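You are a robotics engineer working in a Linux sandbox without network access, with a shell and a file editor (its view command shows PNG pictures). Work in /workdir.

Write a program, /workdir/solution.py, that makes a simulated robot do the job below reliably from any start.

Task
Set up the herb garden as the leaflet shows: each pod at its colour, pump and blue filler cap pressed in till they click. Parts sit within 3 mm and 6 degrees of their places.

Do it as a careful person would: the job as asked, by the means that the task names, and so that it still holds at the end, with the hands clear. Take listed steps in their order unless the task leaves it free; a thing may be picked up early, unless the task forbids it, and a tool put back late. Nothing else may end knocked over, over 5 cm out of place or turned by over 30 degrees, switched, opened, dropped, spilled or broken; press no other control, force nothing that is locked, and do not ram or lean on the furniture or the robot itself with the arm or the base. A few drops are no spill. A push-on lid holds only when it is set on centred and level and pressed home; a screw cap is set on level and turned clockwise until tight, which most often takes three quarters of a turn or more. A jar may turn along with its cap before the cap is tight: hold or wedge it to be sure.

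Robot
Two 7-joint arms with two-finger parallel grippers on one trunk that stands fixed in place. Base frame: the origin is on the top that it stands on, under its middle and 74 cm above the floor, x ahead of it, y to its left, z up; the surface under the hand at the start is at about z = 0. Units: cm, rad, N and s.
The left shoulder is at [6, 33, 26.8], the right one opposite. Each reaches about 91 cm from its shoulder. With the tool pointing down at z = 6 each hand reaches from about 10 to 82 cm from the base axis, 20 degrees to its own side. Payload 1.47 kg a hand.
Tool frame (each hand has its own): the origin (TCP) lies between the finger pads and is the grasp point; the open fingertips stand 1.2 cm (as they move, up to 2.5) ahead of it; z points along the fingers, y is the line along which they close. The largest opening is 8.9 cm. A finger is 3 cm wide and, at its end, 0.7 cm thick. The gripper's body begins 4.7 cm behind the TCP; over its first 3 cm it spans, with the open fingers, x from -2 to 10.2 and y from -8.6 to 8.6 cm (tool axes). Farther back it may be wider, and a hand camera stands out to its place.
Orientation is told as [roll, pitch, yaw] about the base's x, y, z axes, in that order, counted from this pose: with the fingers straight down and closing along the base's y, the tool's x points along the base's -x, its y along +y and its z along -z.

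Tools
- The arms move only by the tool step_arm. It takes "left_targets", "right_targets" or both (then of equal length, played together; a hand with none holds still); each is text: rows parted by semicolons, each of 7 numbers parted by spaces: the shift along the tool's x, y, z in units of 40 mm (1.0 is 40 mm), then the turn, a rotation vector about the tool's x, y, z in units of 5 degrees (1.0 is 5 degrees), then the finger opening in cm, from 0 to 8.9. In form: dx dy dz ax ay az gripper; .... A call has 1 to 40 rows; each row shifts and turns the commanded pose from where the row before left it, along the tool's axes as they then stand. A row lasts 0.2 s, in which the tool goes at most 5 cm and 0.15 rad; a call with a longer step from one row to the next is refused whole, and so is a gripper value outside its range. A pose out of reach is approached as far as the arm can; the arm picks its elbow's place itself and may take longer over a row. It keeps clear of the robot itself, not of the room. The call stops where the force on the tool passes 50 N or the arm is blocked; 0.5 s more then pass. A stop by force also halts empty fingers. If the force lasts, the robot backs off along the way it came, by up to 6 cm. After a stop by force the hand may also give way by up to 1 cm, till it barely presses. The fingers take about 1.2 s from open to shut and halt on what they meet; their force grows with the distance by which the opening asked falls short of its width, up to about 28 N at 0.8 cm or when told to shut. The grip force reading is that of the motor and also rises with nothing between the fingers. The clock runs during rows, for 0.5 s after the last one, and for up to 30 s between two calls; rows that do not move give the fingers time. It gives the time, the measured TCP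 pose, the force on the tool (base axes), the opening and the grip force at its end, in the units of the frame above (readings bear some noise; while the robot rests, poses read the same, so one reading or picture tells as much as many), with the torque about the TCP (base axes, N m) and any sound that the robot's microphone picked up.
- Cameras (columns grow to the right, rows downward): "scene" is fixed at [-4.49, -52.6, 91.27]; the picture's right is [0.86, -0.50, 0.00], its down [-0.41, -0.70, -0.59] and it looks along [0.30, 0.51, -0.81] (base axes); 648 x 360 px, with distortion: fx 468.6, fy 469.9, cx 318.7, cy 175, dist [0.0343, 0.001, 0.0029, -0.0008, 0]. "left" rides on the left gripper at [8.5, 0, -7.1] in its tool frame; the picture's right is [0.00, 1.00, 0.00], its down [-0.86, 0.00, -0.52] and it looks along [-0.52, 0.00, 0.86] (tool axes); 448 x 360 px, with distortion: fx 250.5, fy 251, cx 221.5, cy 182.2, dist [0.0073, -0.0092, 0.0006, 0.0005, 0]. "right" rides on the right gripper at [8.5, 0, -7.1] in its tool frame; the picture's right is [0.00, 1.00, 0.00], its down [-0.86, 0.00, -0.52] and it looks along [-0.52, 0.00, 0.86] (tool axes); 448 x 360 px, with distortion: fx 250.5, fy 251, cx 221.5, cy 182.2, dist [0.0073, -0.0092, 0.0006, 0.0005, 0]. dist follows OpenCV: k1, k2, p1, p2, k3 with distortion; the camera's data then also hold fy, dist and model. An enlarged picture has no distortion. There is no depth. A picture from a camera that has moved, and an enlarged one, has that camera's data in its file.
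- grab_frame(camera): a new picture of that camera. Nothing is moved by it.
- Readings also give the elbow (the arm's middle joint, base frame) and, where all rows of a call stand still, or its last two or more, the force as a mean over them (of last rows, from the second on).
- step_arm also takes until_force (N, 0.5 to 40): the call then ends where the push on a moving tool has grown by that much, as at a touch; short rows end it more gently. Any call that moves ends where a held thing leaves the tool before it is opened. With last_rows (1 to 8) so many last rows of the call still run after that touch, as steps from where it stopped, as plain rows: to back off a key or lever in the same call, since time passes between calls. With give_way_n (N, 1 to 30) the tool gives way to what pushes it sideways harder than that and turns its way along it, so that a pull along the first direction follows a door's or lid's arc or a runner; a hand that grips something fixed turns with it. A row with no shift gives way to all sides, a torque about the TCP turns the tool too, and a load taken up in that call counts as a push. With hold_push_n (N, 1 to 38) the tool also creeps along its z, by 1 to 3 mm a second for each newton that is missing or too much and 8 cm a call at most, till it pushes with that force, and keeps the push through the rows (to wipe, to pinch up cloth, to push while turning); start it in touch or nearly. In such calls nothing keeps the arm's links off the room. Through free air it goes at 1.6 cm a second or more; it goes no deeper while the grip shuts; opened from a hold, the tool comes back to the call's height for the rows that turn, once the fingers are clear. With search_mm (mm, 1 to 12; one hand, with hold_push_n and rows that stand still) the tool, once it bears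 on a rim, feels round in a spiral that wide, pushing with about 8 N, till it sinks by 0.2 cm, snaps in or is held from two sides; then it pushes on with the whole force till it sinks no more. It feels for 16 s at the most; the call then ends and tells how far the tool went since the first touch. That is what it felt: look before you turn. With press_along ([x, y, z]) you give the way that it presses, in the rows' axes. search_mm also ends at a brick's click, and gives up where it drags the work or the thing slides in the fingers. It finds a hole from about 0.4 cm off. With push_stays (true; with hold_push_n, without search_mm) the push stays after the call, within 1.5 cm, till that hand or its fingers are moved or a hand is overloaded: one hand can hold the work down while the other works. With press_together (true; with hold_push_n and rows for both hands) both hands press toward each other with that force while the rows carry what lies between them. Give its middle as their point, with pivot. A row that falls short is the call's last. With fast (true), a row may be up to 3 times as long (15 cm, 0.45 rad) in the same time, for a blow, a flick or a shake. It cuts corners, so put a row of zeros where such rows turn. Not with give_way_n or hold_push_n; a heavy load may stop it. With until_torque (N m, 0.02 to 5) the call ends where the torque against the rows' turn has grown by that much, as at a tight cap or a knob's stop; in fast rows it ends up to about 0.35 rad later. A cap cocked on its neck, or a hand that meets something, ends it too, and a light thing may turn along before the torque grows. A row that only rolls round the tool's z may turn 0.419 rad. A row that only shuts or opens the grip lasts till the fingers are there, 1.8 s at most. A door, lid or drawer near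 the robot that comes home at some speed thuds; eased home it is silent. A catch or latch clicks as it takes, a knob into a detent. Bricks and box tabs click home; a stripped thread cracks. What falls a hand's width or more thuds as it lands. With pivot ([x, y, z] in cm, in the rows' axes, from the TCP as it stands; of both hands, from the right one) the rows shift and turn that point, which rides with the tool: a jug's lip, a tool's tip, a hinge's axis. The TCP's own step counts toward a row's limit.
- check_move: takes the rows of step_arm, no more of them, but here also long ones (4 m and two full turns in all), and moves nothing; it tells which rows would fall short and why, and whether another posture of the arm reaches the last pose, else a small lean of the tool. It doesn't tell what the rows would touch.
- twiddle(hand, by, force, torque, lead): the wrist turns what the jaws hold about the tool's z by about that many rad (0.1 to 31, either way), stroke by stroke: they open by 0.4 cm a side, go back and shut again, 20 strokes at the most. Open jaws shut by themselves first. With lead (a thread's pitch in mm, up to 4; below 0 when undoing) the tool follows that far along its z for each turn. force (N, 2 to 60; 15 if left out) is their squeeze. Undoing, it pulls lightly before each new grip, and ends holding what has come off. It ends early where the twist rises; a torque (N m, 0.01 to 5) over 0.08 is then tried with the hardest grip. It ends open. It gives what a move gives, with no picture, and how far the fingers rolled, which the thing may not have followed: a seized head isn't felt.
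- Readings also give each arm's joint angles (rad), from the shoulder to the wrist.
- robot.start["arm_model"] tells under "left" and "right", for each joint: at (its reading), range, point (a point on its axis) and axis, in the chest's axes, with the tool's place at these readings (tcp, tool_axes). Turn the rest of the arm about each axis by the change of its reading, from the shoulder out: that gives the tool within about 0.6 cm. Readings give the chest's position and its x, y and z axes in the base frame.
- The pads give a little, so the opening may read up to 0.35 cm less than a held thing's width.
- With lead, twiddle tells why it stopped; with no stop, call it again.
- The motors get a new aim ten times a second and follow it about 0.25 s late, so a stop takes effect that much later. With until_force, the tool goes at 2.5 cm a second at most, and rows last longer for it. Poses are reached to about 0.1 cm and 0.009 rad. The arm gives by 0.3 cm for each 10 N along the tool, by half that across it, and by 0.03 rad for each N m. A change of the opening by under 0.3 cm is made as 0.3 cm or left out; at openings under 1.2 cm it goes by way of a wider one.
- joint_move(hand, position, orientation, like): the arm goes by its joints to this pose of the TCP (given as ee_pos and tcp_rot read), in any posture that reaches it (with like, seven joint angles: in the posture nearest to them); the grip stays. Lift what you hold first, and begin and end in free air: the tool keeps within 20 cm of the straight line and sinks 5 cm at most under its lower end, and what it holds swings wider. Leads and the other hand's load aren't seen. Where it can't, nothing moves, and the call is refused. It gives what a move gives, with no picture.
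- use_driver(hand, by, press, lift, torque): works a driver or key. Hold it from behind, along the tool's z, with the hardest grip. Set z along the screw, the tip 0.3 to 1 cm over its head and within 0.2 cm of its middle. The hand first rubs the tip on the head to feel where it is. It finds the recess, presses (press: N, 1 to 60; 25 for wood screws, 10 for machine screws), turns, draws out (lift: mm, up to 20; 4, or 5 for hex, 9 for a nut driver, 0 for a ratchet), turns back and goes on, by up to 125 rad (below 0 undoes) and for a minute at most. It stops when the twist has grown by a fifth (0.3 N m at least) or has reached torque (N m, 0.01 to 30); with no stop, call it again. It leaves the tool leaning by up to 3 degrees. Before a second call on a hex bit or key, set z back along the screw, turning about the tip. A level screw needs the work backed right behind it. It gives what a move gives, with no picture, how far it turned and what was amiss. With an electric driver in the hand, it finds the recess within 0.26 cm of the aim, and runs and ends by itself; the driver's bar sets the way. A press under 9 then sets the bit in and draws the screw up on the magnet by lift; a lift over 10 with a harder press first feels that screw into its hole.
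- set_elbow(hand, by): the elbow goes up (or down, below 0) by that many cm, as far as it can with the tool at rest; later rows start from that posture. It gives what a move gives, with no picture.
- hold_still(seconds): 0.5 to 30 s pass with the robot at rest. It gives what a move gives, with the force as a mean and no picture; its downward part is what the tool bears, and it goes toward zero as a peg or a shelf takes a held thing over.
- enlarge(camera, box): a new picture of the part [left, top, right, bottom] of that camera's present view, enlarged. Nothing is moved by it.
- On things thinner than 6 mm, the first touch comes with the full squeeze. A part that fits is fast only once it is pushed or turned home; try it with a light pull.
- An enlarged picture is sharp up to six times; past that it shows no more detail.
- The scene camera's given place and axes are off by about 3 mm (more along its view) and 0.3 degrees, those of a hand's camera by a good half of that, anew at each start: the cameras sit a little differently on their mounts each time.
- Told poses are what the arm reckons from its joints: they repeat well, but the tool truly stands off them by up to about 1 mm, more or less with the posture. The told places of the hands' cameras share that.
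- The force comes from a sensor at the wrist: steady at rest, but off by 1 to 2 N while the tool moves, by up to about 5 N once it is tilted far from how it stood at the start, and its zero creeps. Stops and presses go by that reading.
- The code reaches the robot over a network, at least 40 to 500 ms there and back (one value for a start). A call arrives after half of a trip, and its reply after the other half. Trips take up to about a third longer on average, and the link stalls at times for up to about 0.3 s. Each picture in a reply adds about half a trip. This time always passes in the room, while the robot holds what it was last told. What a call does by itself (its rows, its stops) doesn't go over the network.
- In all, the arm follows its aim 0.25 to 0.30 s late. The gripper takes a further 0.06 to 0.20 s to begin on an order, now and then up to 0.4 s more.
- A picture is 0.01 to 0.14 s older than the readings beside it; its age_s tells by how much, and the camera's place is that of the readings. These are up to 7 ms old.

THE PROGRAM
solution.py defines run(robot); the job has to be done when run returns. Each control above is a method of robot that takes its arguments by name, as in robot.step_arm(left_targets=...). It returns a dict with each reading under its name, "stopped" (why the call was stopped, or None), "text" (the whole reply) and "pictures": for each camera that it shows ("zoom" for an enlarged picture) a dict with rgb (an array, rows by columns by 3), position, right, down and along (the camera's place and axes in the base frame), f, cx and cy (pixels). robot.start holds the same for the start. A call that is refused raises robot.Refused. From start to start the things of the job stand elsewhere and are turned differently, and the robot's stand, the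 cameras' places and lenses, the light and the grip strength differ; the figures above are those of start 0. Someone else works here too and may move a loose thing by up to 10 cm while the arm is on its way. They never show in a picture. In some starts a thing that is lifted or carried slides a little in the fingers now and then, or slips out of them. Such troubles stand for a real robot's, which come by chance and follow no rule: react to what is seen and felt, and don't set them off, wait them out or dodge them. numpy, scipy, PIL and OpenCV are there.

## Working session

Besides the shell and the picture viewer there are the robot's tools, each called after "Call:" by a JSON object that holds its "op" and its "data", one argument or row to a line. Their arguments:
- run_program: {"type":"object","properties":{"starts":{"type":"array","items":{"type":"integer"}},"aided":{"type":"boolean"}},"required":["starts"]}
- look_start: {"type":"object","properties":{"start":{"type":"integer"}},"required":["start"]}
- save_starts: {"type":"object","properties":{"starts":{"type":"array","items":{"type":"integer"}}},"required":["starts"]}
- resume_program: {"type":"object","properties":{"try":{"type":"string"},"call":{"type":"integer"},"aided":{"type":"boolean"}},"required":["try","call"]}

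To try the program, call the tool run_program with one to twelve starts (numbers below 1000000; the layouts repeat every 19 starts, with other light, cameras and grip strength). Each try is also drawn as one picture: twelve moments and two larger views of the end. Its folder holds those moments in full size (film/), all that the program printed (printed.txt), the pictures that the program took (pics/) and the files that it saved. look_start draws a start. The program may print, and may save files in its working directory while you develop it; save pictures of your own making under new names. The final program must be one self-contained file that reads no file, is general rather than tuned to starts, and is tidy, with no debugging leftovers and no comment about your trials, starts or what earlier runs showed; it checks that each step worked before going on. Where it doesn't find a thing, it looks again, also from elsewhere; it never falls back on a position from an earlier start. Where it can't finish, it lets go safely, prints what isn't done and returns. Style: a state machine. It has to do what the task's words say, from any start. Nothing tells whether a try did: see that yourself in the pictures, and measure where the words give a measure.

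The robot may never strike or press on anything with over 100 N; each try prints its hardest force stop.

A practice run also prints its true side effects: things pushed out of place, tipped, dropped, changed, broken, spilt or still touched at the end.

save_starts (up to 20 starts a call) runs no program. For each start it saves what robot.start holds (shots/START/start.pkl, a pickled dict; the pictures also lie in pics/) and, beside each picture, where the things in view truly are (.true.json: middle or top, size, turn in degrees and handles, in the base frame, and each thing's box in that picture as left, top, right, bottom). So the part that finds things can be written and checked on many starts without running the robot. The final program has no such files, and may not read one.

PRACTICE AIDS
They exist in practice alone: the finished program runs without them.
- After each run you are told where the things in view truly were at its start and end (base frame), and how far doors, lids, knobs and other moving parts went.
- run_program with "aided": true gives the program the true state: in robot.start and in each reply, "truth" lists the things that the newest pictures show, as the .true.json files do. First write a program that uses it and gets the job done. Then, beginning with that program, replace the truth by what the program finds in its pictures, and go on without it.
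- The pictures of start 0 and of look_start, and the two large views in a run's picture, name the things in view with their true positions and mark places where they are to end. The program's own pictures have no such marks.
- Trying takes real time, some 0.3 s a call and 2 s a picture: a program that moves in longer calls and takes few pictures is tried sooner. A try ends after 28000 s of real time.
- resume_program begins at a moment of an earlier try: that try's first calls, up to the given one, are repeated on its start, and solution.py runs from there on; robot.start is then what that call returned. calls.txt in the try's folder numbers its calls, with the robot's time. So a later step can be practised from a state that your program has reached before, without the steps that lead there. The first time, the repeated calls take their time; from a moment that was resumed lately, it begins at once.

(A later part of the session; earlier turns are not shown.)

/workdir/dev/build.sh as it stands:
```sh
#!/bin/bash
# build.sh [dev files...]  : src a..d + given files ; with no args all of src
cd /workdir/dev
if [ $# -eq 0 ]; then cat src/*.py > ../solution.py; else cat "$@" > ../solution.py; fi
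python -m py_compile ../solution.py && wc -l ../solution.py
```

```bash
cd /workdir/dev; cat src/g_job.py; cat z_dev.py z_drop.py drop.txt; cat tr.sh brief.sh
```

```text
# ---------------------------------------------------------------- the job

MOST_FAILURES = 12
TRIES_PER_GRIP = 3
CLICK_FORCES = (14, 21, 27, 33, 38)
FIRST_LOOKS = (("right", 28, -24, -0.5), ("left", 33, 34, 0.5), ("left", 36, 4, 0.0))
MORE_LOOKS = (("right", 36, -6, -1.2), ("left", 38, 44, 1.4), ("right", 32, -38, -1.4), ("right", 22, -18, 2.5),
              ("left", 24, 22, -2.5), ("left", 50, 28, 2.0), ("right", 50, -28, -2.0))


class GardenMoved(Trouble):
    """The tank is not where it was last seen."""


class State(enum.Enum):
    SURVEY, CHOOSE, INSPECT, APPROACH, PICK, AIM, ALIGN, INSERT, PRESS, CHECK, SET_ASIDE, RECOVER, FINISH, END = range(14)


class Step:
    """A line of the leaflet: one of the parts goes to its seat on the base."""

    def __init__(self, parts, base, seat, depth, drops=(0.0,), snug=False, top=0.0, clicks=False, aside=(0, 0, 0),
                 play=0.0, sag=np.eye(4)):
        """depth: how far the part goes in. drops: from how high it may be let go. snug: it takes a second look from
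        close by to get it in. top: the height at which it is pressed home, if it has to be. aside: where it is held,
        off its seat, for the camera to see the base. play: by how much (rad) it can rock. sag: how it settles."""
        self.parts, self.base, self.seat, self.depth, self.drops = parts, base, seat, depth, drops
        self.snug, self.top, self.clicks, self.aside, self.play, self.sag = snug, top, clicks, np.array(aside), play, sag
        self.name, self.part, self.failures = f"{parts[0].name} on the {base.name}", parts[0], 0
        self.jammed = self.pressed = self.done = False

    def goal(self):
        return upright(carry(self.base.pose, self.seat), split(self.base.pose[:3, :3])[0])

    def mouth(self):
        """The part of the base by which the aim is taken."""
        return carry(self.goal(), grid((-2.5, 2.5), (-2.5, 2.5), self.depth) - 0.7 * self.aside)

    def targets(self):
        count = self.part.turns or 24
        return [Target(self.goal() @ upright(UP * drop, k * 2 * np.pi / count), 2 * drop)
                for k in range(count) for drop in self.drops]

    def errors(self, pose):
        """How far a pose of the part is from the seat: sideways, upward, and in its angle."""
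        off = inverse(self.goal()) @ pose
        yaw = wrap(split(off[:3, :3])[0] * self.part.turns) / max(self.part.turns, 1)
        x, y, z = carry(off, self.part.middle * UP) - self.part.middle * UP
        return np.hypot(x, y), z, np.hypot(tilt_of(off), yaw)

    def seats(self, pose):
        sideways, height, angle = self.errors(pose @ inverse(self.sag))
        return sideways < 0.3 + 12 * self.play and abs(height) < 0.4 and angle < 0.1


def leaflet_steps(world):
    tank, deck = world.tank, world.deck
    return [Step([world.pump], tank, SEAT, 0.8, snug=True, top=PUMP_TOP, clicks=True),
            Step([deck], tank, (0, 0, TANK_TOP), 0.7, snug=True, aside=(0, -9, 0)),
            *(Step([pod], deck, (*hole, DECK_TOP - BASKET), BASKET, (0, 0.3, 0.6)) for pod, hole in zip(world.pods, HOLES.values())),
            *(Step(world.cones, pod, (0, 0, 0.4), 3.9, (0.7, 1.0, 1.3)) for pod in world.pods),
            *(Step(world.domes, pod, (0, 0, FLANGE_TOP), 1.35, (0, 0.3)) for pod in world.pods),
            Step([world.cap], deck, (*FILLER, DECK_TOP - PLUG), PLUG, snug=True, top=CAP_TOP, clicks=True),
            Step([world.post], tank, (0, SOCKET_Y, TANK_TOP - TENON), TENON, snug=True, play=0.02),
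            Step([world.hood], world.post, (0, 0, POST_LENGTH - TENON), TENON, snug=True, top=HOOD_TOP, play=0.02,
                 sag=frame([0, -0.3, 0], turn([0.07, 0, 0])))]


class Job:
    """The state machine. Each state is a method that checks its own work and names the next state."""

    def __init__(self, robot):
        self.robot = robot
        self.world = World([np.array(robot.start["arm_model"][side]["point"][0]) for side in ("left", "right")])
        self.hands = {side: Hand(robot, side, self.world) for side in ("left", "right")}
        self.hand = self.hands["right"]
        self.steps = leaflet_steps(self.world)
        self.step = self.steps[0]
        self.views, self.to_seat, self.tries = [], False, 0
        self.trouble = self.grip = self.placing = self.picked_at = None

    def run(self):
        state = State.SURVEY
        while state is not State.END:
            try:
                state = getattr(self, state.name.lower())()
            except (Trouble, self.robot.Refused) as trouble:
                print(f"{self.step.name}: {trouble}")
                self.trouble = trouble
                self.step.failures += 1
                if state is State.FINISH:
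                    state = State.END
                else:
                    state = State.RECOVER if self.step.failures < 2 * MOST_FAILURES else State.FINISH
        undone = [step.name for step in self.steps if not step.done]
        print("Not done: " + "; ".join(undone) if undone else "The herb garden is set up.")

    def use(self, side):
        """Work with the hand on this side; the other one gets out of the way."""
        if self.hands[side] is not self.hand:
            self.hand.park()
            self.hand = self.hands[side]
        return self.hand

    def look_out(self, side, x, y, yaw):
        hand = self.use(side)
        hand.look_at(np.array([x, y, 0.0]), 48, yaw)
        return hand.eye.wide_view()

    def survey(self):
        """Find what is missing: first near where it was, then all over the table, then from further places."""
        world, part, views = self.world, self.step.part, []
        wanted = [world.tank, part] if world.overviews else world.things
        rounds = [FIRST_LOOKS, *([look] for look in MORE_LOOKS)]
        if part.lost_at:
            rounds.insert(0, [(self.hand.side, *part.lost_at[-1][:2], None)])
        for looks in rounds:
            views += [self.look_out(*look) for look in looks]
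            world.take_stock(views[-len(looks):])
            if all(thing.pose is not None for thing in wanted):
                return State.CHOOSE
        world.find_missing(views, LIKELY)
        if world.tank.pose is None or part.pose is None:
            part.failures += 1
            raise Trouble("it is nowhere to be seen")
        return State.CHOOSE

    def choose(self):
        """Take up the first line of the leaflet that is not done."""
        step = next((step for step in self.steps if not step.done), None)
        if step is None or step.failures >= MOST_FAILURES:
            return State.FINISH
        if step is not self.step:
            for hand in self.hands.values():
                hand.failed_at, hand.clicked = [], False
        self.step = step
        step.part = min((part for part in step.parts if not part.placed), key=lambda part: part.failures)
        if step.part.pose is None or self.world.tank.pose is None:
            return State.SURVEY
        self.use("left" if step.part.centre()[1] > 0 else "right")
        return State.INSPECT

    def inspect(self):
        """Look closely at the part from above and, if it does not stand upright, also at a slant."""
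        hand, world, step, part = self.hand, self.world, self.step, self.step.part
        hand.look_at(part.centre(), 18 + 1.4 * part.radius, but=part)
        self.views = [hand.eye.close_view(part.box(), 2.5)]
        jammed, step.jammed = step.jammed, False
        if not jammed and step.errors(part.pose)[0] < 1.5 and self.sits(self.views[0]):
            return State.CHOOSE if step.done else State.PRESS
        self.make_sure(world.find(part, self.views))
        if tilt_of(part.pose) > 0.15:
            hand.look_at(part.centre(), 18 + 1.4 * part.radius, slant=0.54, but=part)
            self.views.append(hand.eye.close_view(part.box(), 2.5))
            self.make_sure(world.find(part, self.views))
        return State.APPROACH

    def make_sure(self, seen):
        if not seen:
            self.hand.failed_at.append(self.hand.pose)
            self.step.part.lose()
            raise Trouble("it is not where it was")

    def plan(self):
        """Choose the hand and the grip: straight for the seat if that can be done, else by way of a free place."""
        step, part = self.step, self.step.part
        sides = [side for side, hand in self.hands.items() if np.linalg.norm(part.centre() - hand.base) < 75]
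        sides.sort(key=lambda side: side != self.hand.side)
        for tilt, side in itertools.product((None, UPRIGHT, LYING, INVERTED), sides):
            self.to_seat = tilt is None
            targets = step.targets() if self.to_seat else self.hands[side].rests_for(part, tilt)
            grips = [*grips_on(part), *(rough_grips_on(part) if tilt else ())]
            if self.to_seat and step.clicks:
                grips = [grip for grip in grips if -grip.pose[2, 2] > np.cos(0.35)]
            choices = self.hands[side].good_grips(part, grips, targets)
            self.grip = choices and self.use(side).reachable_grip(part, choices)
            if self.grip:
                return
        part.failures += 1
        raise Trouble("neither hand can get at it")

    def approach(self):
        """Hover over the part and make sure of its place from this second side."""
        world, part = self.world, self.step.part
        self.plan()
        hand, planned = self.hand, part.pose
        hand.make_room(planned @ self.grip.pose, self.grip.width)
        hand.travel(drawn_back(planned @ self.grip.pose))
        self.views.append(hand.eye.close_view(part.box(), 1.5))
        self.make_sure(world.confirm(part, self.views))
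        if not part.turns:
            part.pose = part.turned(part.pose, turn_between(planned[:3, 2], part.pose[:3, 2]) @ planned[:3, :3] @ part.pose[:3, :3].T)
        distance, angle = apart(planned, part.pose)
        for shorter in (0, 0.15, 0.3) if distance < 0.8 and angle < 0.2 else ():
            grip = self.grip._replace(pose=drawn_back(self.grip.pose, shorter))
            if shorter < part.hold[1] and hand.make_room(part.pose @ grip.pose, grip.width):
                self.grip = grip
                return State.PICK
        if len(self.views) > 4:
            raise Trouble("there is no room for the fingers")
        return State.APPROACH

    def pick(self):
        hand, part = self.hand, self.step.part
        pose, self.picked_at = part.pose @ self.grip.pose, part.pose
        hand.failed_at.append(pose)
        hand.go([drawn_back(pose)])
        hand.feel_way(pose)
        hand.take(part, self.grip)
        hand.failed_at.pop()
        part.upset, self.tries = True, 0
        hand.go([shifted(hand.pose, 3 * UP)], 1.0)
        return State.AIM if self.to_seat else State.SET_ASIDE

    def aim(self):
        """Hold the part over its seat and see both at once."""
        hand, world, step, part = self.hand, self.world, self.step, self.step.part
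        self.tries += 1
        target = hand.plan_target(step.targets())
        if target is None or self.tries > TRIES_PER_GRIP:
            return State.SET_ASIDE
        held = lifted(target.pose @ frame(step.aside), part.shape.skin, max(CRUISE, step.goal()[2, 3] + step.depth + 4))
        hand.travel(held @ hand.grip.pose @ frame([-1.5, 0, 0]))
        anchor = world.garden()[1]
        if not world.follow_garden(hand.eye.close_view(anchor.box(), 1.0), anchor):
            raise GardenMoved("the garden is not where it was")
        hand.measure_grip(hand.eye.close_view(part.box(), 1.0))
        target = hand.plan_target(step.targets())
        if target is None:
            return State.SET_ASIDE
        self.placing = inverse(step.goal()) @ target.pose
        release = self.release()
        hand.go(hand.swing(hand.pose, frame([*release[:2, 3], hand.pose[2, 3]], release[:3, :3])))
        return State.ALIGN if step.snug else State.INSERT

    def release(self):
        return self.step.goal() @ self.placing @ self.hand.grip.pose

    def align(self):
        """See the part and its seat once more, from just above it."""
        hand, step = self.hand, self.step
        hand.feel_way(shifted(self.release(), UP * (step.depth + 1.8) + 0.2 * step.goal()[:3, :3] @ step.aside))
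        view = hand.eye.close_view(np.vstack([carry(step.part.pose, step.part.hold[0] + circle(2, 0, 4)), step.mouth()]), 1.0)
        hand.measure_grip(view)
        self.world.adjust_garden(view, step.base)
        return State.INSERT

    def insert(self):
        """Lower the part until it bears; feel for the way in if it stops short, and press home what clicks."""
        hand, step, part = self.hand, self.step, self.step.part
        release, drop = self.release(), self.placing[2, 3]
        hand.feel_way(shifted(release, UP * (step.depth - drop + 0.7)))
        hand.follow([shifted(release, -0.4 * UP * (drop < 0.1))], 0.3, until_force=TOUCH)
        slack = drop + 0.25 + 0.2 * step.depth
        if step.errors(part.pose)[1] > slack:
            hand.push(10, search_mm=4 + 150 * step.play)
        if step.errors(part.pose)[1] > slack and not hand.clicked:
            raise Trouble("it does not go in")
        if step.clicks and not hand.clicked:
            hand.push(*CLICK_FORCES[:-1])
        dragged = levelled(part.pose) @ inverse(step.goal() @ self.placing)
        self.world.move_garden(step.base, dragged @ step.base.pose if step.snug else step.base.pose)
        part.pose = step.goal()
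        hand.let_go()
        return State.PRESS if step.top and not step.clicks else State.CHECK

    def sits(self, view):
        step = self.step
        clicked = step.clicks and any(hand.clicked for hand in self.hands.values())
        self.world.adjust_garden(view, self.world.garden()[1])
        pose = self.world.find_seated(step.part, step.goal() @ step.sag, view)
        if not clicked and (pose is None or not step.seats(pose)):
            return False
        step.part.pose, step.part.upset = step.goal(), False
        step.part.placed = step.done = clicked or step.pressed or not step.top
        return True

    def check(self):
        """See that the part sits at its place."""
        step, part = self.step, self.step.part
        if not self.sits(self.hand.eye.close_view(part.box(), 1.5)):
            raise Trouble("it does not sit right")
        return State.CHOOSE if step.done else State.PRESS

    def press(self):
        """Press the part home with the fingertips."""
        hand, step, part = self.hand, self.step, self.step.part
        obstacles, top = self.world.obstacles(part), carry(step.goal(), UP * step.top)
        poses = [frame(top, tool_axes(yaw)) @ frame([0, 0, -finger_tip(1.3)]) for yaw in np.arange(24) * np.pi / 12]
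        poses = cheapest_first(poses, hand.strain, lambda pose: crowding(obstacles, carry(pose, hand_skin(1.3))), 8)
        pose = next((pose for _, pose in poses if hand.reaches([*hand.way_to(pose), pose])), None)
        step.jammed = True
        if pose is None:
            raise Trouble("the fingers cannot get at it to press it")
        hand.set_opening(1.3)
        hand.travel(drawn_back(pose))
        hand.feel_way(drawn_back(pose, 1.5))
        hand.follow([drawn_back(pose, -0.5)], 0.3, until_force=TOUCH)
        if hand.pose[2, 3] < pose[2, 3] + 0.4 + 0.25 * step.depth:
            hand.push(*CLICK_FORCES[:None if step.clicks else 1])
        step.pressed = hand.clicked if step.clicks else abs(hand.pose[2, 3] - pose[2, 3]) < 0.27
        step.jammed = not step.pressed
        hand.go([drawn_back(pose)], 1.0)
        if step.jammed:
            raise Trouble("it does not go home")
        return State.CHECK

    def set_aside(self):
        """Stand the part on a free place, or else put it back, so that it can be gripped anew."""
        hand, part = self.hand, self.step.part
        targets = (hand.plan_target(hand.rests_for(part, tilt)) for tilt in (UPRIGHT, LYING, INVERTED))
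        target = next(filter(None, targets), Target(self.picked_at, 0))
        hand.travel(shifted(target.pose @ hand.grip.pose, 5 * UP))
        hand.measure_grip(hand.eye.close_view(part.box(), 1.0))
        release = target.pose @ hand.grip.pose
        hand.follow([shifted(release, 4 * UP), shifted(release, -0.4 * UP)], 0.4, until_force=TOUCH)
        if hand.pose[2, 3] > release[2, 3] + 1.5:
            raise Trouble("something is in the way where it was to be set down")
        hand.let_go()
        self.step.failures += 1
        return State.CHOOSE

    def recover(self):
        """Get the hand clear after a trouble, and take up the work from what is known."""
        step, hand = self.step, self.use(next((side for side, hand in self.hands.items() if hand.load), self.hand.side))
        if isinstance(self.trouble, Slipped):
            hand.load.lose()
            hand.load = None
        if not hand.load and hand.opening < hand.gap - 0.2:
            hand.set_opening(hand.gap + 0.6)
        if lifted(hand.pose, hand.skin(hand.load, hand.grip), CRUISE)[2, 3] > hand.pose[2, 3] + 1 or step.base is self.world.post:
            hand.follow([shifted(hand.pose, 4 * UP) if hand.load else drawn_back(hand.pose)], 1.0)
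        if isinstance(self.trouble, GardenMoved):
            other = self.use("left" if hand.side == "right" else "right")
            other.look_at(self.world.tank.centre(), 42, but=self.world.tank)
            self.world.find_garden(other.eye.wide_view())
            self.use(hand.side)
        if hand.load:
            return State.AIM if self.to_seat and step.failures < MOST_FAILURES else State.SET_ASIDE
        return State.CHOOSE

    def finish(self):
        """Leave the hand empty and clear of the work."""
        hand = self.hand
        if hand.load:
            hand.follow([shifted(hand.pose, -UP * hand.pose[2, 3])], 0.4, until_force=TOUCH)
            hand.let_go()
        hand.park()
        return State.END


def run(robot):
    Job(robot).run()


# ---------------------------------------------------------------- DEV ONLY
import pickle, time, traceback
np.set_printoptions(precision=2, suppress=True, linewidth=200)
_LOG = open('log.txt', 'w'); _JOINTS = open('joints.txt', 'w'); _N = [0, 0]; _T0 = time.time(); _JOB = []
def log(*a):
    print(*a, file=_LOG, flush=True)
def desc(T):
    if T is None: return 'None'
    return '%s y%.1f t%.1f' % (T[:3, 3].round(2), np.degrees(split(T[:3, :3])[0]), np.degrees(tilt_of(T)))
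def _truth(thing):
    tr = _N[2] if len(_N) > 2 else None
    if not tr or thing.pose is None: return ''
    key = thing.name.split()[0]
    c = [t for t in tr if key in t['name'] and (key != 'pod')]
    if not c: return ''
    off = {'tank': [0, 1.2, 3.6], 'hood': [0, -4.3, 1.45]}.get(key)
    mid = carry(thing.pose, off) if off else thing.centre()
    t = min(c, key=lambda t: np.linalg.norm(mid - t['centre']))
    return ' TRUE d%s yaw %s tilt %s' % ((mid - t['centre']).round(2), t['yaw'], t['tilt'])
class _Robot:
    def __init__(self, robot): self.r = robot; self.start = robot.start; self.Refused = robot.Refused
    def __getattr__(self, name):
        f = getattr(self.r, name)
        def call(**kw):
            _N[0] += 1
            try: r = f(**kw)
            except self.Refused as e:
                log('   #%d %s REFUSED %s' % (_N[0], name, str(e)[:200])); raise
            if r.get('truth') and name == 'enlarge': _N[2:] = [r['truth']]
            if name == 'check_move' and 'fall short' in r['text']: log('   #%d check: %s' % (_N[0], r['text'][:130].replace('\n', ' ')))
            if name in ('step_arm', 'joint_move', 'set_elbow'):
                sd = kw.get('hand') or ('left' if 'left_targets' in kw else 'right')
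                print(_N[0], name, sd, np.array(r[sd + '_joint angles']), np.array(r[sd + '_ee_pos']).round(0), np.array(r[sd + '_tcp_rot']).round(1), np.array(r[sd + '_elbow']).round(0), file=_JOINTS, flush=True)
                if name != 'step_arm': log('   #%d %s' % (_N[0], name), np.array(r[sd + '_joint angles']), r['stopped'])
            if name == 'step_arm':
                side = 'left' if 'left_targets' in kw else 'right'; o = {k: v for k, v in kw.items() if 'targets' not in k and k != 'press_along'}
                extra = {k: v for k, v in r.items() if not k.startswith(('left_', 'right_', 'left joints', 'right joints', 'chest')) and k not in ('text', 'pictures', 'truth', 'clock', 'stopped', 'stops so far')}
                self.after = 3 if 'hold_push_n' in o else self.__dict__.get('after', 0) - 1
                if r['stopped'] or self.after > 0 or extra:
                    log('   #%d t%.0f %s %s F%s gap %s %s | %s %s' % (_N[0], r['clock'], o, np.array(r[side + '_ee_pos']), np.array(r[side + '_force']), r[side + '_finger_gap'], 'STOP' if r['stopped'] else '', str(r['stopped'] or '').split('): ')[-1][:60].replace('the force on the tool changed by as much as was asked; the c', 'touch'), str({k: v for k, v in extra.items() if not k.startswith('stopped')})[:200] if extra else ''))
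            return r
        return call
def _wrap(cls, name, after):
    f = getattr(cls, name)
    def g(self, *a, **k):
        r = f(self, *a, **k); after(self, r, *a, **k); return r
    setattr(cls, name, g)
def _state(name):
    f = getattr(Job, name)
    def g(self):
        n0, t0 = _N[0], time.process_time(); _F0 = self.hand.force
        if name == 'choose': _dump(self)
        if name != 'choose': log('%s [%s] %s call %d  real %.0f' % (name.upper(), self.step.name, self.hand.side, n0, time.time() - _T0))
        try: r = f(self)
        except Trouble as e:
            log('  !! TROUBLE', type(e).__name__, e); raise
        except Exception:
            log(traceback.format_exc()); raise
        if time.process_time() - t0 > 6: log('  cpu %.0f' % (time.process_time() - t0))
        p = self.step.part
        if name == 'survey':
            for t in self.world.things: log('    ', t.name, desc(t.pose))
        if name in ('inspect', 'approach'): log('  part', desc(p.pose), _truth(p))
        if name == 'approach':
            T = p.pose @ self.grip.pose
            log('  grip to_seat', self.to_seat, 'pitch %.0f lean %.0f twist %.2f open %.1f' % (np.degrees(np.arccos(-np.clip(self.grip.pose[2, 2], -1, 1))), np.degrees(np.arccos(-np.clip(T[2, 2], -1, 1))), self.hand.twist(T), self.hand.opening), carry(inverse(self.grip.pose), self.grip.point), 'w %.1f cost %.1f' % (self.grip.width, self.grip.cost))
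        if name == 'press': log('  nominal z %.2f' % (carry(self.step.goal(), UP * self.step.top)[2] + finger_tip(1.3)))
        if name == 'pick': log('  gap', self.hand.gap, 'F before', _F0, 'after', self.hand.force)
        if name in ('aim', 'align'): log('  tank', desc(self.world.tank.pose), _truth(self.world.tank), '| part', _truth(p))
        return r
    setattr(Job, name, g)
for _s in State:
    if _s is not State.END: _state(_s.name.lower())
def _saved(self, view, *a, **k):
    _N[1] += 1; view.n = _N[1]
    cv2.imwrite('v%03d.jpg' % _N[1], view.rgb[..., ::-1], [cv2.IMWRITE_JPEG_QUALITY, 97])
    w = _JOB[0].world
    pickle.dump(dict(camera=view.camera, focal=view.focal, centre=view.centre, tool=self.arm.pose, gap=self.arm.gap, side=self.arm.side, call=_N[0], truth=_N[2] if len(_N) > 2 else None,
                     world=[(t.pose, t.placed) for t in w.things], names=[t.name for t in w.things], part=w.things.index(_JOB[0].step.part)), open('v%03d.pkl' % _N[1], 'wb'))
_wrap(Eye, 'close_view', _saved); _wrap(Eye, 'wide_view', _saved)
_wrap(Eye, 'take_bearings', lambda s, r, v: log('  mount', (s.mount - s.told_mount)[:3, 3], np.degrees(turn_vector(s.mount[:3, :3] @ s.told_mount[:3, :3].T))))
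_wrap(World, 'search', lambda s, r, t, views, *a, **k: log('  search v%d %s %.2f' % (views[-1].n, t.name, r[0])))
def _change(a, b): return '%s %s' % (b[:3, 3] - a[:3, 3], np.degrees(turn_vector(b[:3, :3] @ a[:3, :3].T)).round(1))
_adjust = World.adjust_garden
def adjust_garden(self, view, an):
    a = an.pose; _adjust(self, view, an)
    log('  adjust v%d %s rate %.2f' % (view.n, an.name, rate(an.shape, an.pose, [view])[0]), _change(a, an.pose), _truth(self.tank))
World.adjust_garden = adjust_garden
_confirm, _follow, _measure, _letgo, _seats = World.confirm, World.follow_garden, Hand.measure_grip, Hand.let_go, Step.seats
def confirm(self, thing, views):
    a = thing.pose; r = _confirm(self, thing, views)
    log('  confirm v%d %s %s merit %.2f' % (views[-1].n, thing.name, r, thing.merit(thing.pose, views[-1:])), _change(a, thing.pose), _truth(thing)); return r
def follow_garden(self, view, anchor):
    a = anchor.pose; r = _follow(self, view, anchor)
    log('  follow v%d %s %s merit %.2f' % (view.n, anchor.name, r, anchor.merit(anchor.pose, [view])), _change(a, anchor.pose)); return r
def measure_grip(self, view):
    a = inverse(self.grip.pose); r = _measure(self, view)
    log('  in hand v%d %s merit %.2f' % (view.n, r, self.load.merit(self.load.pose, [view])), _change(a, inverse(self.grip.pose))); return r
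def let_go(self):
    log('  let go: errors', np.array(_JOB[0].step.errors(self.pose @ inverse(self.grip.pose))), 'F', self.force); return _letgo(self)
def seats(self, pose):
    e = np.array(self.errors(pose))
    if e[0] < 2: log('  seats?', e)
    return _seats(self, pose)
_wrap(World, 'find_seated', lambda s, r, t, seat, v: log('  seated v%d merit' % v.n, None if r is None else round(t.merit(r, [v]), 2), _truth(t)))
World.confirm, World.follow_garden, Hand.measure_grip, Hand.let_go, Step.seats = confirm, follow_garden, measure_grip, let_go, seats
_TA = ('pose', 'lost_at', 'failures', 'placed', 'upset'); _SA = ('failures', 'jammed', 'done', 'pressed')
def _dump(job):
    st = {k: v for k, v in job.robot.start.items() if k not in ('pictures', 'truth')}
    st['pictures'] = {c: {k: (v.shape if k == 'rgb' else v) for k, v in p.items()} for c, p in job.robot.start['pictures'].items()}
    pickle.dump(dict(start=st, things=[{a: getattr(t, a) for a in _TA} for t in job.world.things], steps=[{a: getattr(s, a) for a in _SA} for s in job.steps],
                     hands={s: (h.eye.mount, h.eye.gains, h.opening) for s, h in job.hands.items()}, side=job.hand.side, step=job.steps.index(job.step),
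                     overviews=[(getattr(v, 'folder', None), v.n) for v in job.world.overviews], n=_N[:2]), open('job_%d.pkl' % _N[0], 'wb'))
def _resume(robot):
    import os
    path = open('/workdir/dev/resume.txt').read().strip(); d = pickle.load(open(path, 'rb')); r = _Robot(robot); r.start = d['start']
    for p in r.start['pictures'].values(): p['rgb'] = np.zeros(p['rgb'], np.uint8)
    job = Job(r); _JOB.append(job); _N[:2] = d['n']; reply = r.hold_still(seconds=0.5)
    for t, a in zip(job.world.things + job.steps, d['things'] + d['steps']): t.__dict__.update(a)
    for s, h in job.hands.items(): h.eye.mount, h.eye.gains, h.opening = d['hands'][s]; h.read(reply)
    job.hand, job.step = job.hands[d['side']], job.steps[d['step']]
    for folder, n in d['overviews']:
        folder = folder or os.path.dirname(path); m = pickle.load(open('%s/v%03d.pkl' % (folder, n), 'rb'))
        v = View(cv2.imread('%s/v%03d.jpg' % (folder, n))[..., ::-1].copy(), m['camera'], m['focal'], m['centre'], Shape().fill(fingers_shape(round(m['gap'], 1)), m['tool']))
        v.n, v.folder = n, folder; job.world.overviews.append(v)
    survey = job.survey
    def first():
        del job.survey; return State.CHOOSE
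    job.survey = first
    return job
def run(robot):
    if robot.start.get('clock', 1) > 0.5: job = _resume(robot)
    else: job = Job(_Robot(robot)); _JOB.append(job)
    job.run(); log('END real %.0f calls %d' % (time.time() - _T0, _N[0]))


# ---- DEV ONLY: fault injection (let go in mid-carry)
import zlib
_CFG = eval(open('/workdir/dev/drop.txt').read())
_DROPS = []
_travel = Hand.travel
def travel(self, goal):
    job = _JOB[0]
    if not _DROPS:
        rng = np.random.default_rng(zlib.crc32(str(job.robot.start['left_ee_pos']).encode()) + _CFG['seed'])
        w = np.array([_CFG['weights'][s.parts[0].name.split()[-1]] for s in job.steps], float)
        _DROPS.append({int(k): rng.uniform(0.1, 1) for k in rng.choice(17, _CFG['count'], replace=False, p=w / w.sum())})
        log('DROPS', {job.steps[k].name: round(v, 2) for k, v in sorted(_DROPS[0].items())})
    k = job.steps.index(job.step)
    if self.load and job.to_seat and k in _DROPS[0]:
        share = _DROPS[0].pop(k)
        first, *across = self.way_to(goal); way = [first, *across, goal]
        x = share * (len(way) - 1); n = min(int(x), len(way) - 2); a, b = way[n], way[n + 1]
        mid = frame(a[:3, 3] + (x - n) * (b - a)[:3, 3], a[:3, :3] @ turn((x - n) * turn_vector(a[:3, :3].T @ b[:3, :3])))
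        self.go([first, *way[:n + 1], mid], 3.5)
        log('  DROP', self.load.name, desc(self.load.pose))
        self.opening = self.gap + 0.5; Arm.send(self, self.rest(2))
        self.opening = 0.0; self.send(self.rest(2))
    return _travel(self, goal)
Hand.travel = travel
dict(seed=1,count=5,weights=dict(pump=2,deck=2,pod=1,cone=1,dome=1,cap=1,post=3,hood=3))
#!/bin/bash
# tr.sh run "step regex" : log of the matching steps
awk -v pat="$2" '/^[A-Z_]+ \[/{on=($0 ~ pat)} on' /workdir/runs/$1/log.txt | grep -v "check: " | grep -v '^     ' | sed 's/ yaw [-0-9.]* tilt 0//g; s/  real [0-9]*//; s/\[[a-z ]* on the [a-z ]*\] //; s/'"'"'//g; s/the [a-z]* tool went since the first touch/went/; s/  */ /g' | cut -c1-170
#!/bin/bash
./tr.sh "$1" "$2" | grep -E "DROP|TROUBLE|grip to|^ part|^SURVEY|^SET_ASIDE|^INSERT|confirm|^ search" | sed 's/ \[[-0-9. ]*\] \[[-0-9. ]*\]//; s/TROUBLE Trouble//; s/grip to_seat//; s/ open [0-9.]* \[[-0-9. ]*\]//; s/ call / /' | tr '\n' '|' | sed 's/| */|/g' | fold -w 4000; echo
```

```bash
cd /workdir/dev; rm z_drop.py drop.txt; ./build.sh; grep -c "DEV ONLY" ../solution.py; ls ../runs | tail -20; cat /tmp/s1.py /tmp/s2.py; cat lv.py jb.py; cat /tmp/p2.py
```

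```text
1841 ../solution.py
0
021_start43
021_start44
021_start49
021_start50
022_start43
022_start44
022_start46
022_start49
023_start48
023_start51
023_start52
023_start53
024_start50
024_start54
024_start55
024_start56
025_start57
025_start58
025_start60
025_start62
exec(open('/workdir/dev/lv.py').read())
import re
stat={}
for r in sorted(sum((glob.glob('/workdir/runs/'+g) for g in sys.argv[1].split()),[])):
    run=r.split('/')[-1]
    for n in re.findall(r'seated v(\d+) ',open(r+'/log.txt').read()):
        v=lv(run,int(n)); W,p=world_at(v); p.upset=True; an=W.garden()[1]; a=an.pose; seat=p.pose; W.adjust_garden(v,an); seat=an.pose@inverse(a)@seat; W.block([v],p)
        pose = refine(p.shape, seat, [v], (0.2, 0.2, 0.05, 0.02, 0.02, 0.05)); m=p.merit(pose,[v]); e=rate(p.shape,pose,[v])[0]
        rival, q = p.fit(p.alternatives(shifted(seat, 0.5 * UP)), [v]); k=p.name.split()[-1]
        if m<.33 or m/rival<.88: print(run,n,k,'e%.2f %.2f %.2f'%(e,m,m/rival),carry(inverse(seat)@q,p.middle)-p.middle,'t%.0f'%np.degrees(tilt_of(q)))
        stat.setdefault(k,[]).append([e,m,m/rival])
for k,a in stat.items(): print(k,len(a),np.median(a,0),np.min(a,0))
exec(open('/workdir/dev/lv.py').read())
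import re
stat={}
for r in sorted(sum((glob.glob('/workdir/runs/'+g) for g in sys.argv[1].split()),[])):
    run=r.split('/')[-1]
    for n,ok in re.findall(r'confirm v(\d+) [a-z ]+ (True|False)',open(r+'/log.txt').read()):
        if len(sys.argv)>2 and not re.search("confirm v%s %s"%(n,sys.argv[2]),open(r+"/log.txt").read()): continue
        n=int(n); V=[lv(run,n-1),lv(run,n)]; W,p=world_at(V[0]); p.upset=True; t0=time.time()
        sc,pose=W.search(p,V[:1],W.floors(p),[p.pose]); W.settle(p,pose,V[:1]); t1=np.degrees(tilt_of(p.pose)); rr=W.confirm(p,V); t2=np.degrees(tilt_of(p.pose))
        m=[p.merit(p.pose,[v]) for v in V]; k=p.name.split()[-1]
        if not rr or ok=='False' or (max(t1,t2)>3 and k!='pump') or abs(t1-t2)>6 or sc<.4 or m[1]<.35 or m[1]<.65*m[0]: print(run[1:3],run[9:],n,k,ok,rr,'%.2f'%sc,np.array(m),'t%.0f t%.0f'%(t1,t2),flush=True)
        stat.setdefault(k,[]).append([sc,*m,time.time()-t0])
for k,a in stat.items(): print(k,len(a),np.median(a,0),np.min(a,0))
# load saved dev views
import sys,pickle,time,glob
exec(''.join(open(f).read() for f in sorted(glob.glob('/workdir/dev/src/*.py'))))
np.set_printoptions(precision=2,suppress=True,linewidth=200)
def desc(T):
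    if T is None: return 'None'
    return '%s y%.1f t%.1f' % (T[:3, 3].round(2), np.degrees(split(T[:3, :3])[0]), np.degrees(tilt_of(T)))
def rdir(run): return sorted(glob.glob(f'/workdir/runs/{run}'))[-1]
def newworld(): return World([np.array([6,33.,0]),np.array([6,-33.,0])])
def lv(run,n):
    d=pickle.load(open(f'{rdir(run)}/v{n:03d}.pkl','rb')); rgb=cv2.imread(f'{rdir(run)}/v{n:03d}.jpg')[...,::-1].copy()
    v=View(rgb,d['camera'],d['focal'],d['centre'],Shape().fill(fingers_shape(round(d['gap'],1)),d['tool'])); v.d=d; v.n=n
    return v
def world_at(v):
    W=newworld(); names=v.d.get('names')
    for k,(p,pl) in enumerate(v.d['world']):
        t=W.things[k] if names is None else [t for t in W.things if t.name==names[k]][names[:k].count(names[k])]
        t.pose,t.placed=p,pl
        if k==v.d['part']: part=t
    return W,part
def overlay(view, items, k=1.5, label='', gamma=0.8):
    im=cv2.resize((255*(view.rgb/255.)**gamma).astype(np.uint8),None,fx=k,fy=k,interpolation=cv2.INTER_CUBIC)
    for shape,pose in items:
        if pose is None: continue
        pts,_,off,w=edge_offsets(shape,pose,view,0.06)
        if not len(pts): continue
        for (u,v),ww in zip((view.project(pts)[0]+0.5)*k-0.5,w):
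            cv2.circle(im,(int(round(u*16)),int(round(v*16))),20,(0,255,0) if ww>0.4 else (255,0,0),-1,cv2.LINE_AA,4)
    cv2.putText(im,label,(3,16),0,0.55,(255,255,0),2)
    return im
def mont(ims,cols=3,out='/tmp/a.png'):
    h=max(i.shape[0] for i in ims); w=max(i.shape[1] for i in ims); M=np.zeros((h*((len(ims)+cols-1)//cols),w*cols,3),np.uint8)
    for k,i in enumerate(ims): M[h*(k//cols):h*(k//cols)+i.shape[0],w*(k%cols):w*(k%cols)+i.shape[1]]=i
    cv2.imwrite(out,M[...,::-1])
def tune(build,params,cases,rounds=3,step=0.08,spread=0.03):
    P=dict(params)
    def score(P):
        sh=build(**P); tot=[]
        for p0,views,doubt,axes in cases:
            F=refine(sh,p0,views,doubt,axes,(0.25,0.15,0.08,0.04))
            w=np.concatenate([edge_offsets(sh,F,v,spread)[3] for v in views]); tot.append(w.mean() if len(w) else 0)
        return np.mean(tot)
    best=score(P); first=best
    for r in range(rounds):
        for k in P:
            for sg in (1,-1):
                moved=False
                while True:
                    Q=dict(P); Q[k]=round(P[k]+sg*step,3); s=score(Q)
                    if s>best+1e-4: P,best,moved=Q,s,True
                    else: break
                if moved: break
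        step/=2
    print(build.__name__,len(cases),'%.3f->%.3f'%(first,best),P,flush=True); return P
def crop(v,items,point,half,size=480,label=''):
    u,d=v.project(np.array(point,float)); h=half*v.focal/d; k=size/(2*h); im=overlay(v,items,k,'')
    im=cv2.copyMakeBorder(im,size,size,size,size,0); c=((u+.5)*k).astype(int)+size; c=np.clip(c,size//2,np.array(im.shape[1::-1])-size//2)
    im=im[c[1]-size//2:c[1]+size//2,c[0]-size//2:c[0]+size//2].copy(); cv2.putText(im,label,(3,16),0,0.55,(255,255,0),2); return im
exec(open('/workdir/dev/lv.py').read())
import os
class R:
    Refused=KeyError
def jobs(run): return sorted(glob.glob(rdir(run)+'/job_*.pkl'),key=lambda f:int(f.split('_')[-1][:-4]))
_OV={}
def loadjob(path):
    d=pickle.load(open(path,'rb')); r=R(); r.start=d['start']
    for p in r.start['pictures'].values(): p['rgb']=np.zeros(p['rgb'],np.uint8)
    J=Job(r)
    for t,a in zip(J.world.things+J.steps,d['things']+d['steps']): t.__dict__.update(a)
    for folder,n in d['overviews']:
        key=(os.path.basename(folder or os.path.dirname(path)),n)
        if key not in _OV:
            if len(_OV)>8: _OV.clear()
            _OV[key]=lv(*key)
        J.world.overviews.append(_OV[key])
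    J.step=next((s for s in J.steps if not s.done),None)
    if J.step: J.step.part=min((p for p in J.step.parts if not p.placed),key=lambda p:p.failures)
    return J
def chain(J):
    st=J.step; part=st.part; out=[]
    for rep in range(5):
        first='left' if part.centre()[1]>0 else 'right'; c=None
        sides=sorted([s for s,h in J.hands.items() if np.linalg.norm(part.centre()-h.base)<75],key=lambda s:s!=first)
        for att,side in itertools.product(('seated','upright','lying','inverted'),sides):
            h=J.hands[side]; T=st.targets() if att=='seated' else h.rests_for(part,dict(upright=UPRIGHT,lying=LYING,inverted=INVERTED)[att])
            G=[*grips_on(part),*(rough_grips_on(part) if att in('lying','inverted') else ())]
            if att=='seated' and st.clicks: G=[g for g in G if -g.pose[2,2]>np.cos(.35)]
            c=next(iter(h.good_grips(part,G,T)),None)
            if c: break
        if not c: return out+['NONE']
        g,t=c; out.append('%s%s p%.0f%s'%(side[0],att[:2],np.degrees(np.arccos(-np.clip(g.pose[2,2],-1,1))),' R%.1f'%g.width if not isinstance(g.point,tuple) else ''))
        if att=='seated': return out
        part.pose=shifted(t.pose,-UP*carry(t.pose,part.shape.skin)[:,2].min()); out[-1]+='^'*bool(apart(t.pose,part.pose)[0]>.1)
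    return out+['LOOP']
exec(open('/workdir/dev/jb.py').read())
rng=np.random.default_rng(int(sys.argv[1]))
if sys.argv[1]=='0': J=loadjob(jobs('021_start44')[-2]); t0=time.time(); print(chain(J),time.time()-t0)
files=sum((jobs(r) for r in ('021_start43','021_start50','018_start2','018_start23','018_start26')),[]); stat=collections.Counter()
for k in range(int(sys.argv[2])):
    while True:
        f=files[rng.integers(len(files))]; J=loadjob(f)
        if J.step and J.step.part.pose is not None and J.step.part.name.split()[-1] in sys.argv[3:]: break
    p=J.step.part; W=J.world; around=W.around(p); a,b=p.centre(),J.step.goal()[:3,3]
    while True:
        xy=a+rng.uniform()*(b-a)+rng.normal(0,4,3); rests=p.falls+[r for r in p.rests if abs(r[2,2])<.01] or p.rests; axes=turn(UP*rng.uniform(0,7))@rests[rng.integers(len(rests))]
        pose=frame([*xy[:2],0]-axes@p.middle*[1,1,0]-UP*(p.shape.skin@axes[2]).min(),axes)
        for z in (0,.6,.8,7.6,None):
            if z is not None and not len(around.distances(carry(shifted(pose,UP*(z+.03)),p.shape.skin),0)): break
        if z==.6 and W.deck.placed: continue
        if z is not None and (z==0 or len(around.distances(np.array([[*xy[:2],z-.1]]),0))): break
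    p.pose=shifted(pose,UP*z); d=desc(p.pose); t0=time.time(); P=p.pose; c=chain(J); stat[p.name.split()[-1],c[-1] in('NONE','LOOP')]+=1
    if c[-1] in('NONE','LOOP') or len(c)>2: print(f.split('runs/')[1],p.name,d,c,'%.0fs'%(time.time()-t0),flush=True); pickle.dump((f,P),open('/tmp/case_%s_%d.pkl'%(sys.argv[1],k),'wb'))
print(stat)
```

```bash
cd /workdir/dev; R=$(ls ../runs | grep '^025' | head -1); echo $R; tail -40 ../runs/$R/log.txt | cut -c1-220; tail -12 ../runs/$R/joints.txt
```

```text
025_start57
   #590 check: right hand would fall short: row 1 (row 1: the arm is stretched; short by 5.8 cm and 0.0 rad; another posture of the arm reaches t
  !! TROUBLE Trouble the right hand cannot bring its camera there
RECOVER [cone on the red pod] right call 590  real 1541
   #591 t864 {} [31.69  8.63 16.14] F[ 1.1 -0.1 -0.4] gap 8.9  |  {'right hand out of reach, approached as far as the arm can': 'row 1 (row 1: the arm is stretched; short by 0.9 cm and 0.0 rad)'}
SURVEY [cone on the red pod] right call 591  real 1542
   #592 check: right hand would fall short: row 1 (row 1: the arm is stretched; short by 5.8 cm and 0.0 rad; another posture of the arm reaches t
   #593 check: right hand would fall short: row 1 (row 1: the arm is stretched; short by 5.8 cm and 0.0 rad; another posture of the arm reaches t
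   #594 check: right hand would fall short: row 1 (row 1: the arm is stretched; short by 5.8 cm and 0.0 rad; another posture of the arm reaches t
   #595 check: right hand would fall short: row 1 (row 1: the arm is stretched; short by 5.8 cm and 0.0 rad; another posture of the arm reaches t
   #596 check: right hand would fall short: row 1 (row 1: the arm is stretched; short by 5.8 cm and 0.0 rad; another posture of the arm reaches t
   #597 check: right hand would fall short: row 1 (row 1: the arm is stretched; short by 5.8 cm and 0.0 rad; another posture of the arm reaches t
   #598 check: right hand would fall short: row 1 (row 1: the arm is stretched; short by 5.8 cm and 0.0 rad; another posture of the arm reaches t
   #599 check: right hand would fall short: row 1 (row 1: the arm is stretched; short by 5.8 cm and 0.0 rad; another posture of the arm reaches t
   #600 check: right hand would fall short: row 1 (row 1: the arm is stretched; short by 5.8 cm and 0.0 rad; another posture of the arm reaches t
   #601 check: right hand would fall short: row 1 (row 1: the arm is stretched; short by 5.8 cm and 0.0 rad; another posture of the arm reaches t
   #602 check: right hand would fall short: row 1 (row 1: the arm is stretched; short by 5.8 cm and 0.0 rad; another posture of the arm reaches t
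   #603 check: right hand would fall short: row 1 (row 1: the arm is stretched; short by 5.8 cm and 0.0 rad; another posture of the arm reaches t
  !! TROUBLE Trouble the right hand cannot bring its camera there
RECOVER [cone on the red pod] right call 603  real 1546
   #604 t866 {} [31.69  8.63 16.22] F[ 0.8 -0.2 -0.4] gap 8.9  |  {'right hand out of reach, approached as far as the arm can': 'row 1 (row 1: the arm is stretched; short by 1.0 cm and 0.0 rad)'}
SURVEY [cone on the red pod] right call 604  real 1547
   #605 check: right hand would fall short: row 1 (row 1: the arm is stretched; short by 5.7 cm and 0.0 rad; another posture of the arm reaches t
   #606 check: right hand would fall short: row 1 (row 1: the arm is stretched; short by 5.7 cm and 0.0 rad; another posture of the arm reaches t
   #607 check: right hand would fall short: row 1 (row 1: the arm is stretched; short by 5.7 cm and 0.0 rad; another posture of the arm reaches t
   #608 check: right hand would fall short: row 1 (row 1: the arm is stretched; short by 5.7 cm and 0.0 rad; another posture of the arm reaches t
   #609 check: right hand would fall short: row 1 (row 1: the arm is stretched; short by 5.7 cm and 0.0 rad; another posture of the arm reaches t
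   #610 check: right hand would fall short: row 1 (row 1: the arm is stretched; short by 5.7 cm and 0.0 rad; another posture of the arm reaches t
   #611 check: right hand would fall short: row 1 (row 1: the arm is stretched; short by 5.7 cm and 0.0 rad; another posture of the arm reaches t
   #612 check: right hand would fall short: row 1 (row 1: the arm is stretched; short by 5.7 cm and 0.0 rad; another posture of the arm reaches t
   #613 check: right hand would fall short: row 1 (row 1: the arm is stretched; short by 5.7 cm and 0.0 rad; another posture of the arm reaches t
   #614 check: right hand would fall short: row 1 (row 1: the arm is stretched; short by 5.7 cm and 0.0 rad; another posture of the arm reaches t
   #615 check: right hand would fall short: row 1 (row 1: the arm is stretched; short by 5.7 cm and 0.0 rad; another posture of the arm reaches t
   #616 check: right hand would fall short: row 1 (row 1: the arm is stretched; short by 5.7 cm and 0.0 rad; another posture of the arm reaches t
  !! TROUBLE Trouble the right hand cannot bring its camera there
RECOVER [cone on the red pod] right call 616  real 1550
   #617 t869 {} [31.68  8.63 16.22] F[ 0.9 -0.1 -0.5] gap 8.9  |  {'right hand out of reach, approached as far as the arm can': 'row 1 (row 1: the arm is stretched; short by 1.0 cm and 0.0 rad)'}
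FINISH [cone on the red pod] right call 617  real 1551
   #618 t870 {} [31.63  8.58 17.36] F[ 0.4 -0.1 -0.3] gap 8.9  |  {'right hand out of reach, approached as far as the arm can': 'row 1 (row 1: the arm is stretched; short by 2.3 cm and 0.0 rad)'}
  !! TROUBLE Trouble the right hand did not get through (out of reach)
END real 1552 calls 618
487 step_arm right [ 1.22  1.26 -0.34  0.44 -0.06  2.41 -0.77] [32.  8. 16.] [-0.5 -0.9 -1.2] [18. -6. 31.]
500 step_arm right [ 1.24  1.26 -0.38  0.45 -0.03  2.41 -0.79] [32.  9. 16.] [-0.5 -0.9 -1.2] [18. -6. 31.]
513 step_arm right [ 1.24  1.26 -0.38  0.45 -0.03  2.41 -0.79] [32.  9. 16.] [-0.5 -0.9 -1.2] [18. -6. 31.]
526 step_arm right [ 1.23  1.26 -0.38  0.44 -0.03  2.41 -0.79] [32.  9. 16.] [-0.5 -0.9 -1.2] [18. -6. 31.]
539 step_arm right [ 1.23  1.26 -0.38  0.44 -0.03  2.41 -0.79] [32.  9. 16.] [-0.5 -0.9 -1.2] [18. -6. 31.]
552 step_arm right [ 1.23  1.27 -0.38  0.42 -0.03  2.42 -0.79] [32.  9. 16.] [-0.4 -0.9 -1.2] [18. -6. 31.]
565 step_arm right [ 1.23  1.27 -0.38  0.42 -0.03  2.42 -0.79] [32.  9. 16.] [-0.4 -0.9 -1.2] [18. -6. 31.]
578 step_arm right [ 1.23  1.27 -0.38  0.42 -0.03  2.42 -0.79] [32.  9. 16.] [-0.5 -0.9 -1.2] [18. -6. 31.]
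591 step_arm right [ 1.23  1.27 -0.38  0.41 -0.03  2.43 -0.78] [32.  9. 16.] [-0.4 -0.9 -1.2] [18. -6. 31.]
604 step_arm right [ 1.23  1.27 -0.38  0.41 -0.03  2.43 -0.79] [32.  9. 16.] [-0.4 -0.9 -1.2] [18. -6. 31.]
617 step_arm right [ 1.23  1.27 -0.38  0.41 -0.03  2.43 -0.79] [32.  9. 16.] [-0.4 -0.9 -1.2] [18. -6. 31.]
618 step_arm right [ 1.23  1.26 -0.39  0.39 -0.03  2.45 -0.8 ] [32.  9. 17.] [-0.4 -0.9 -1.2] [18. -6. 31.]
```

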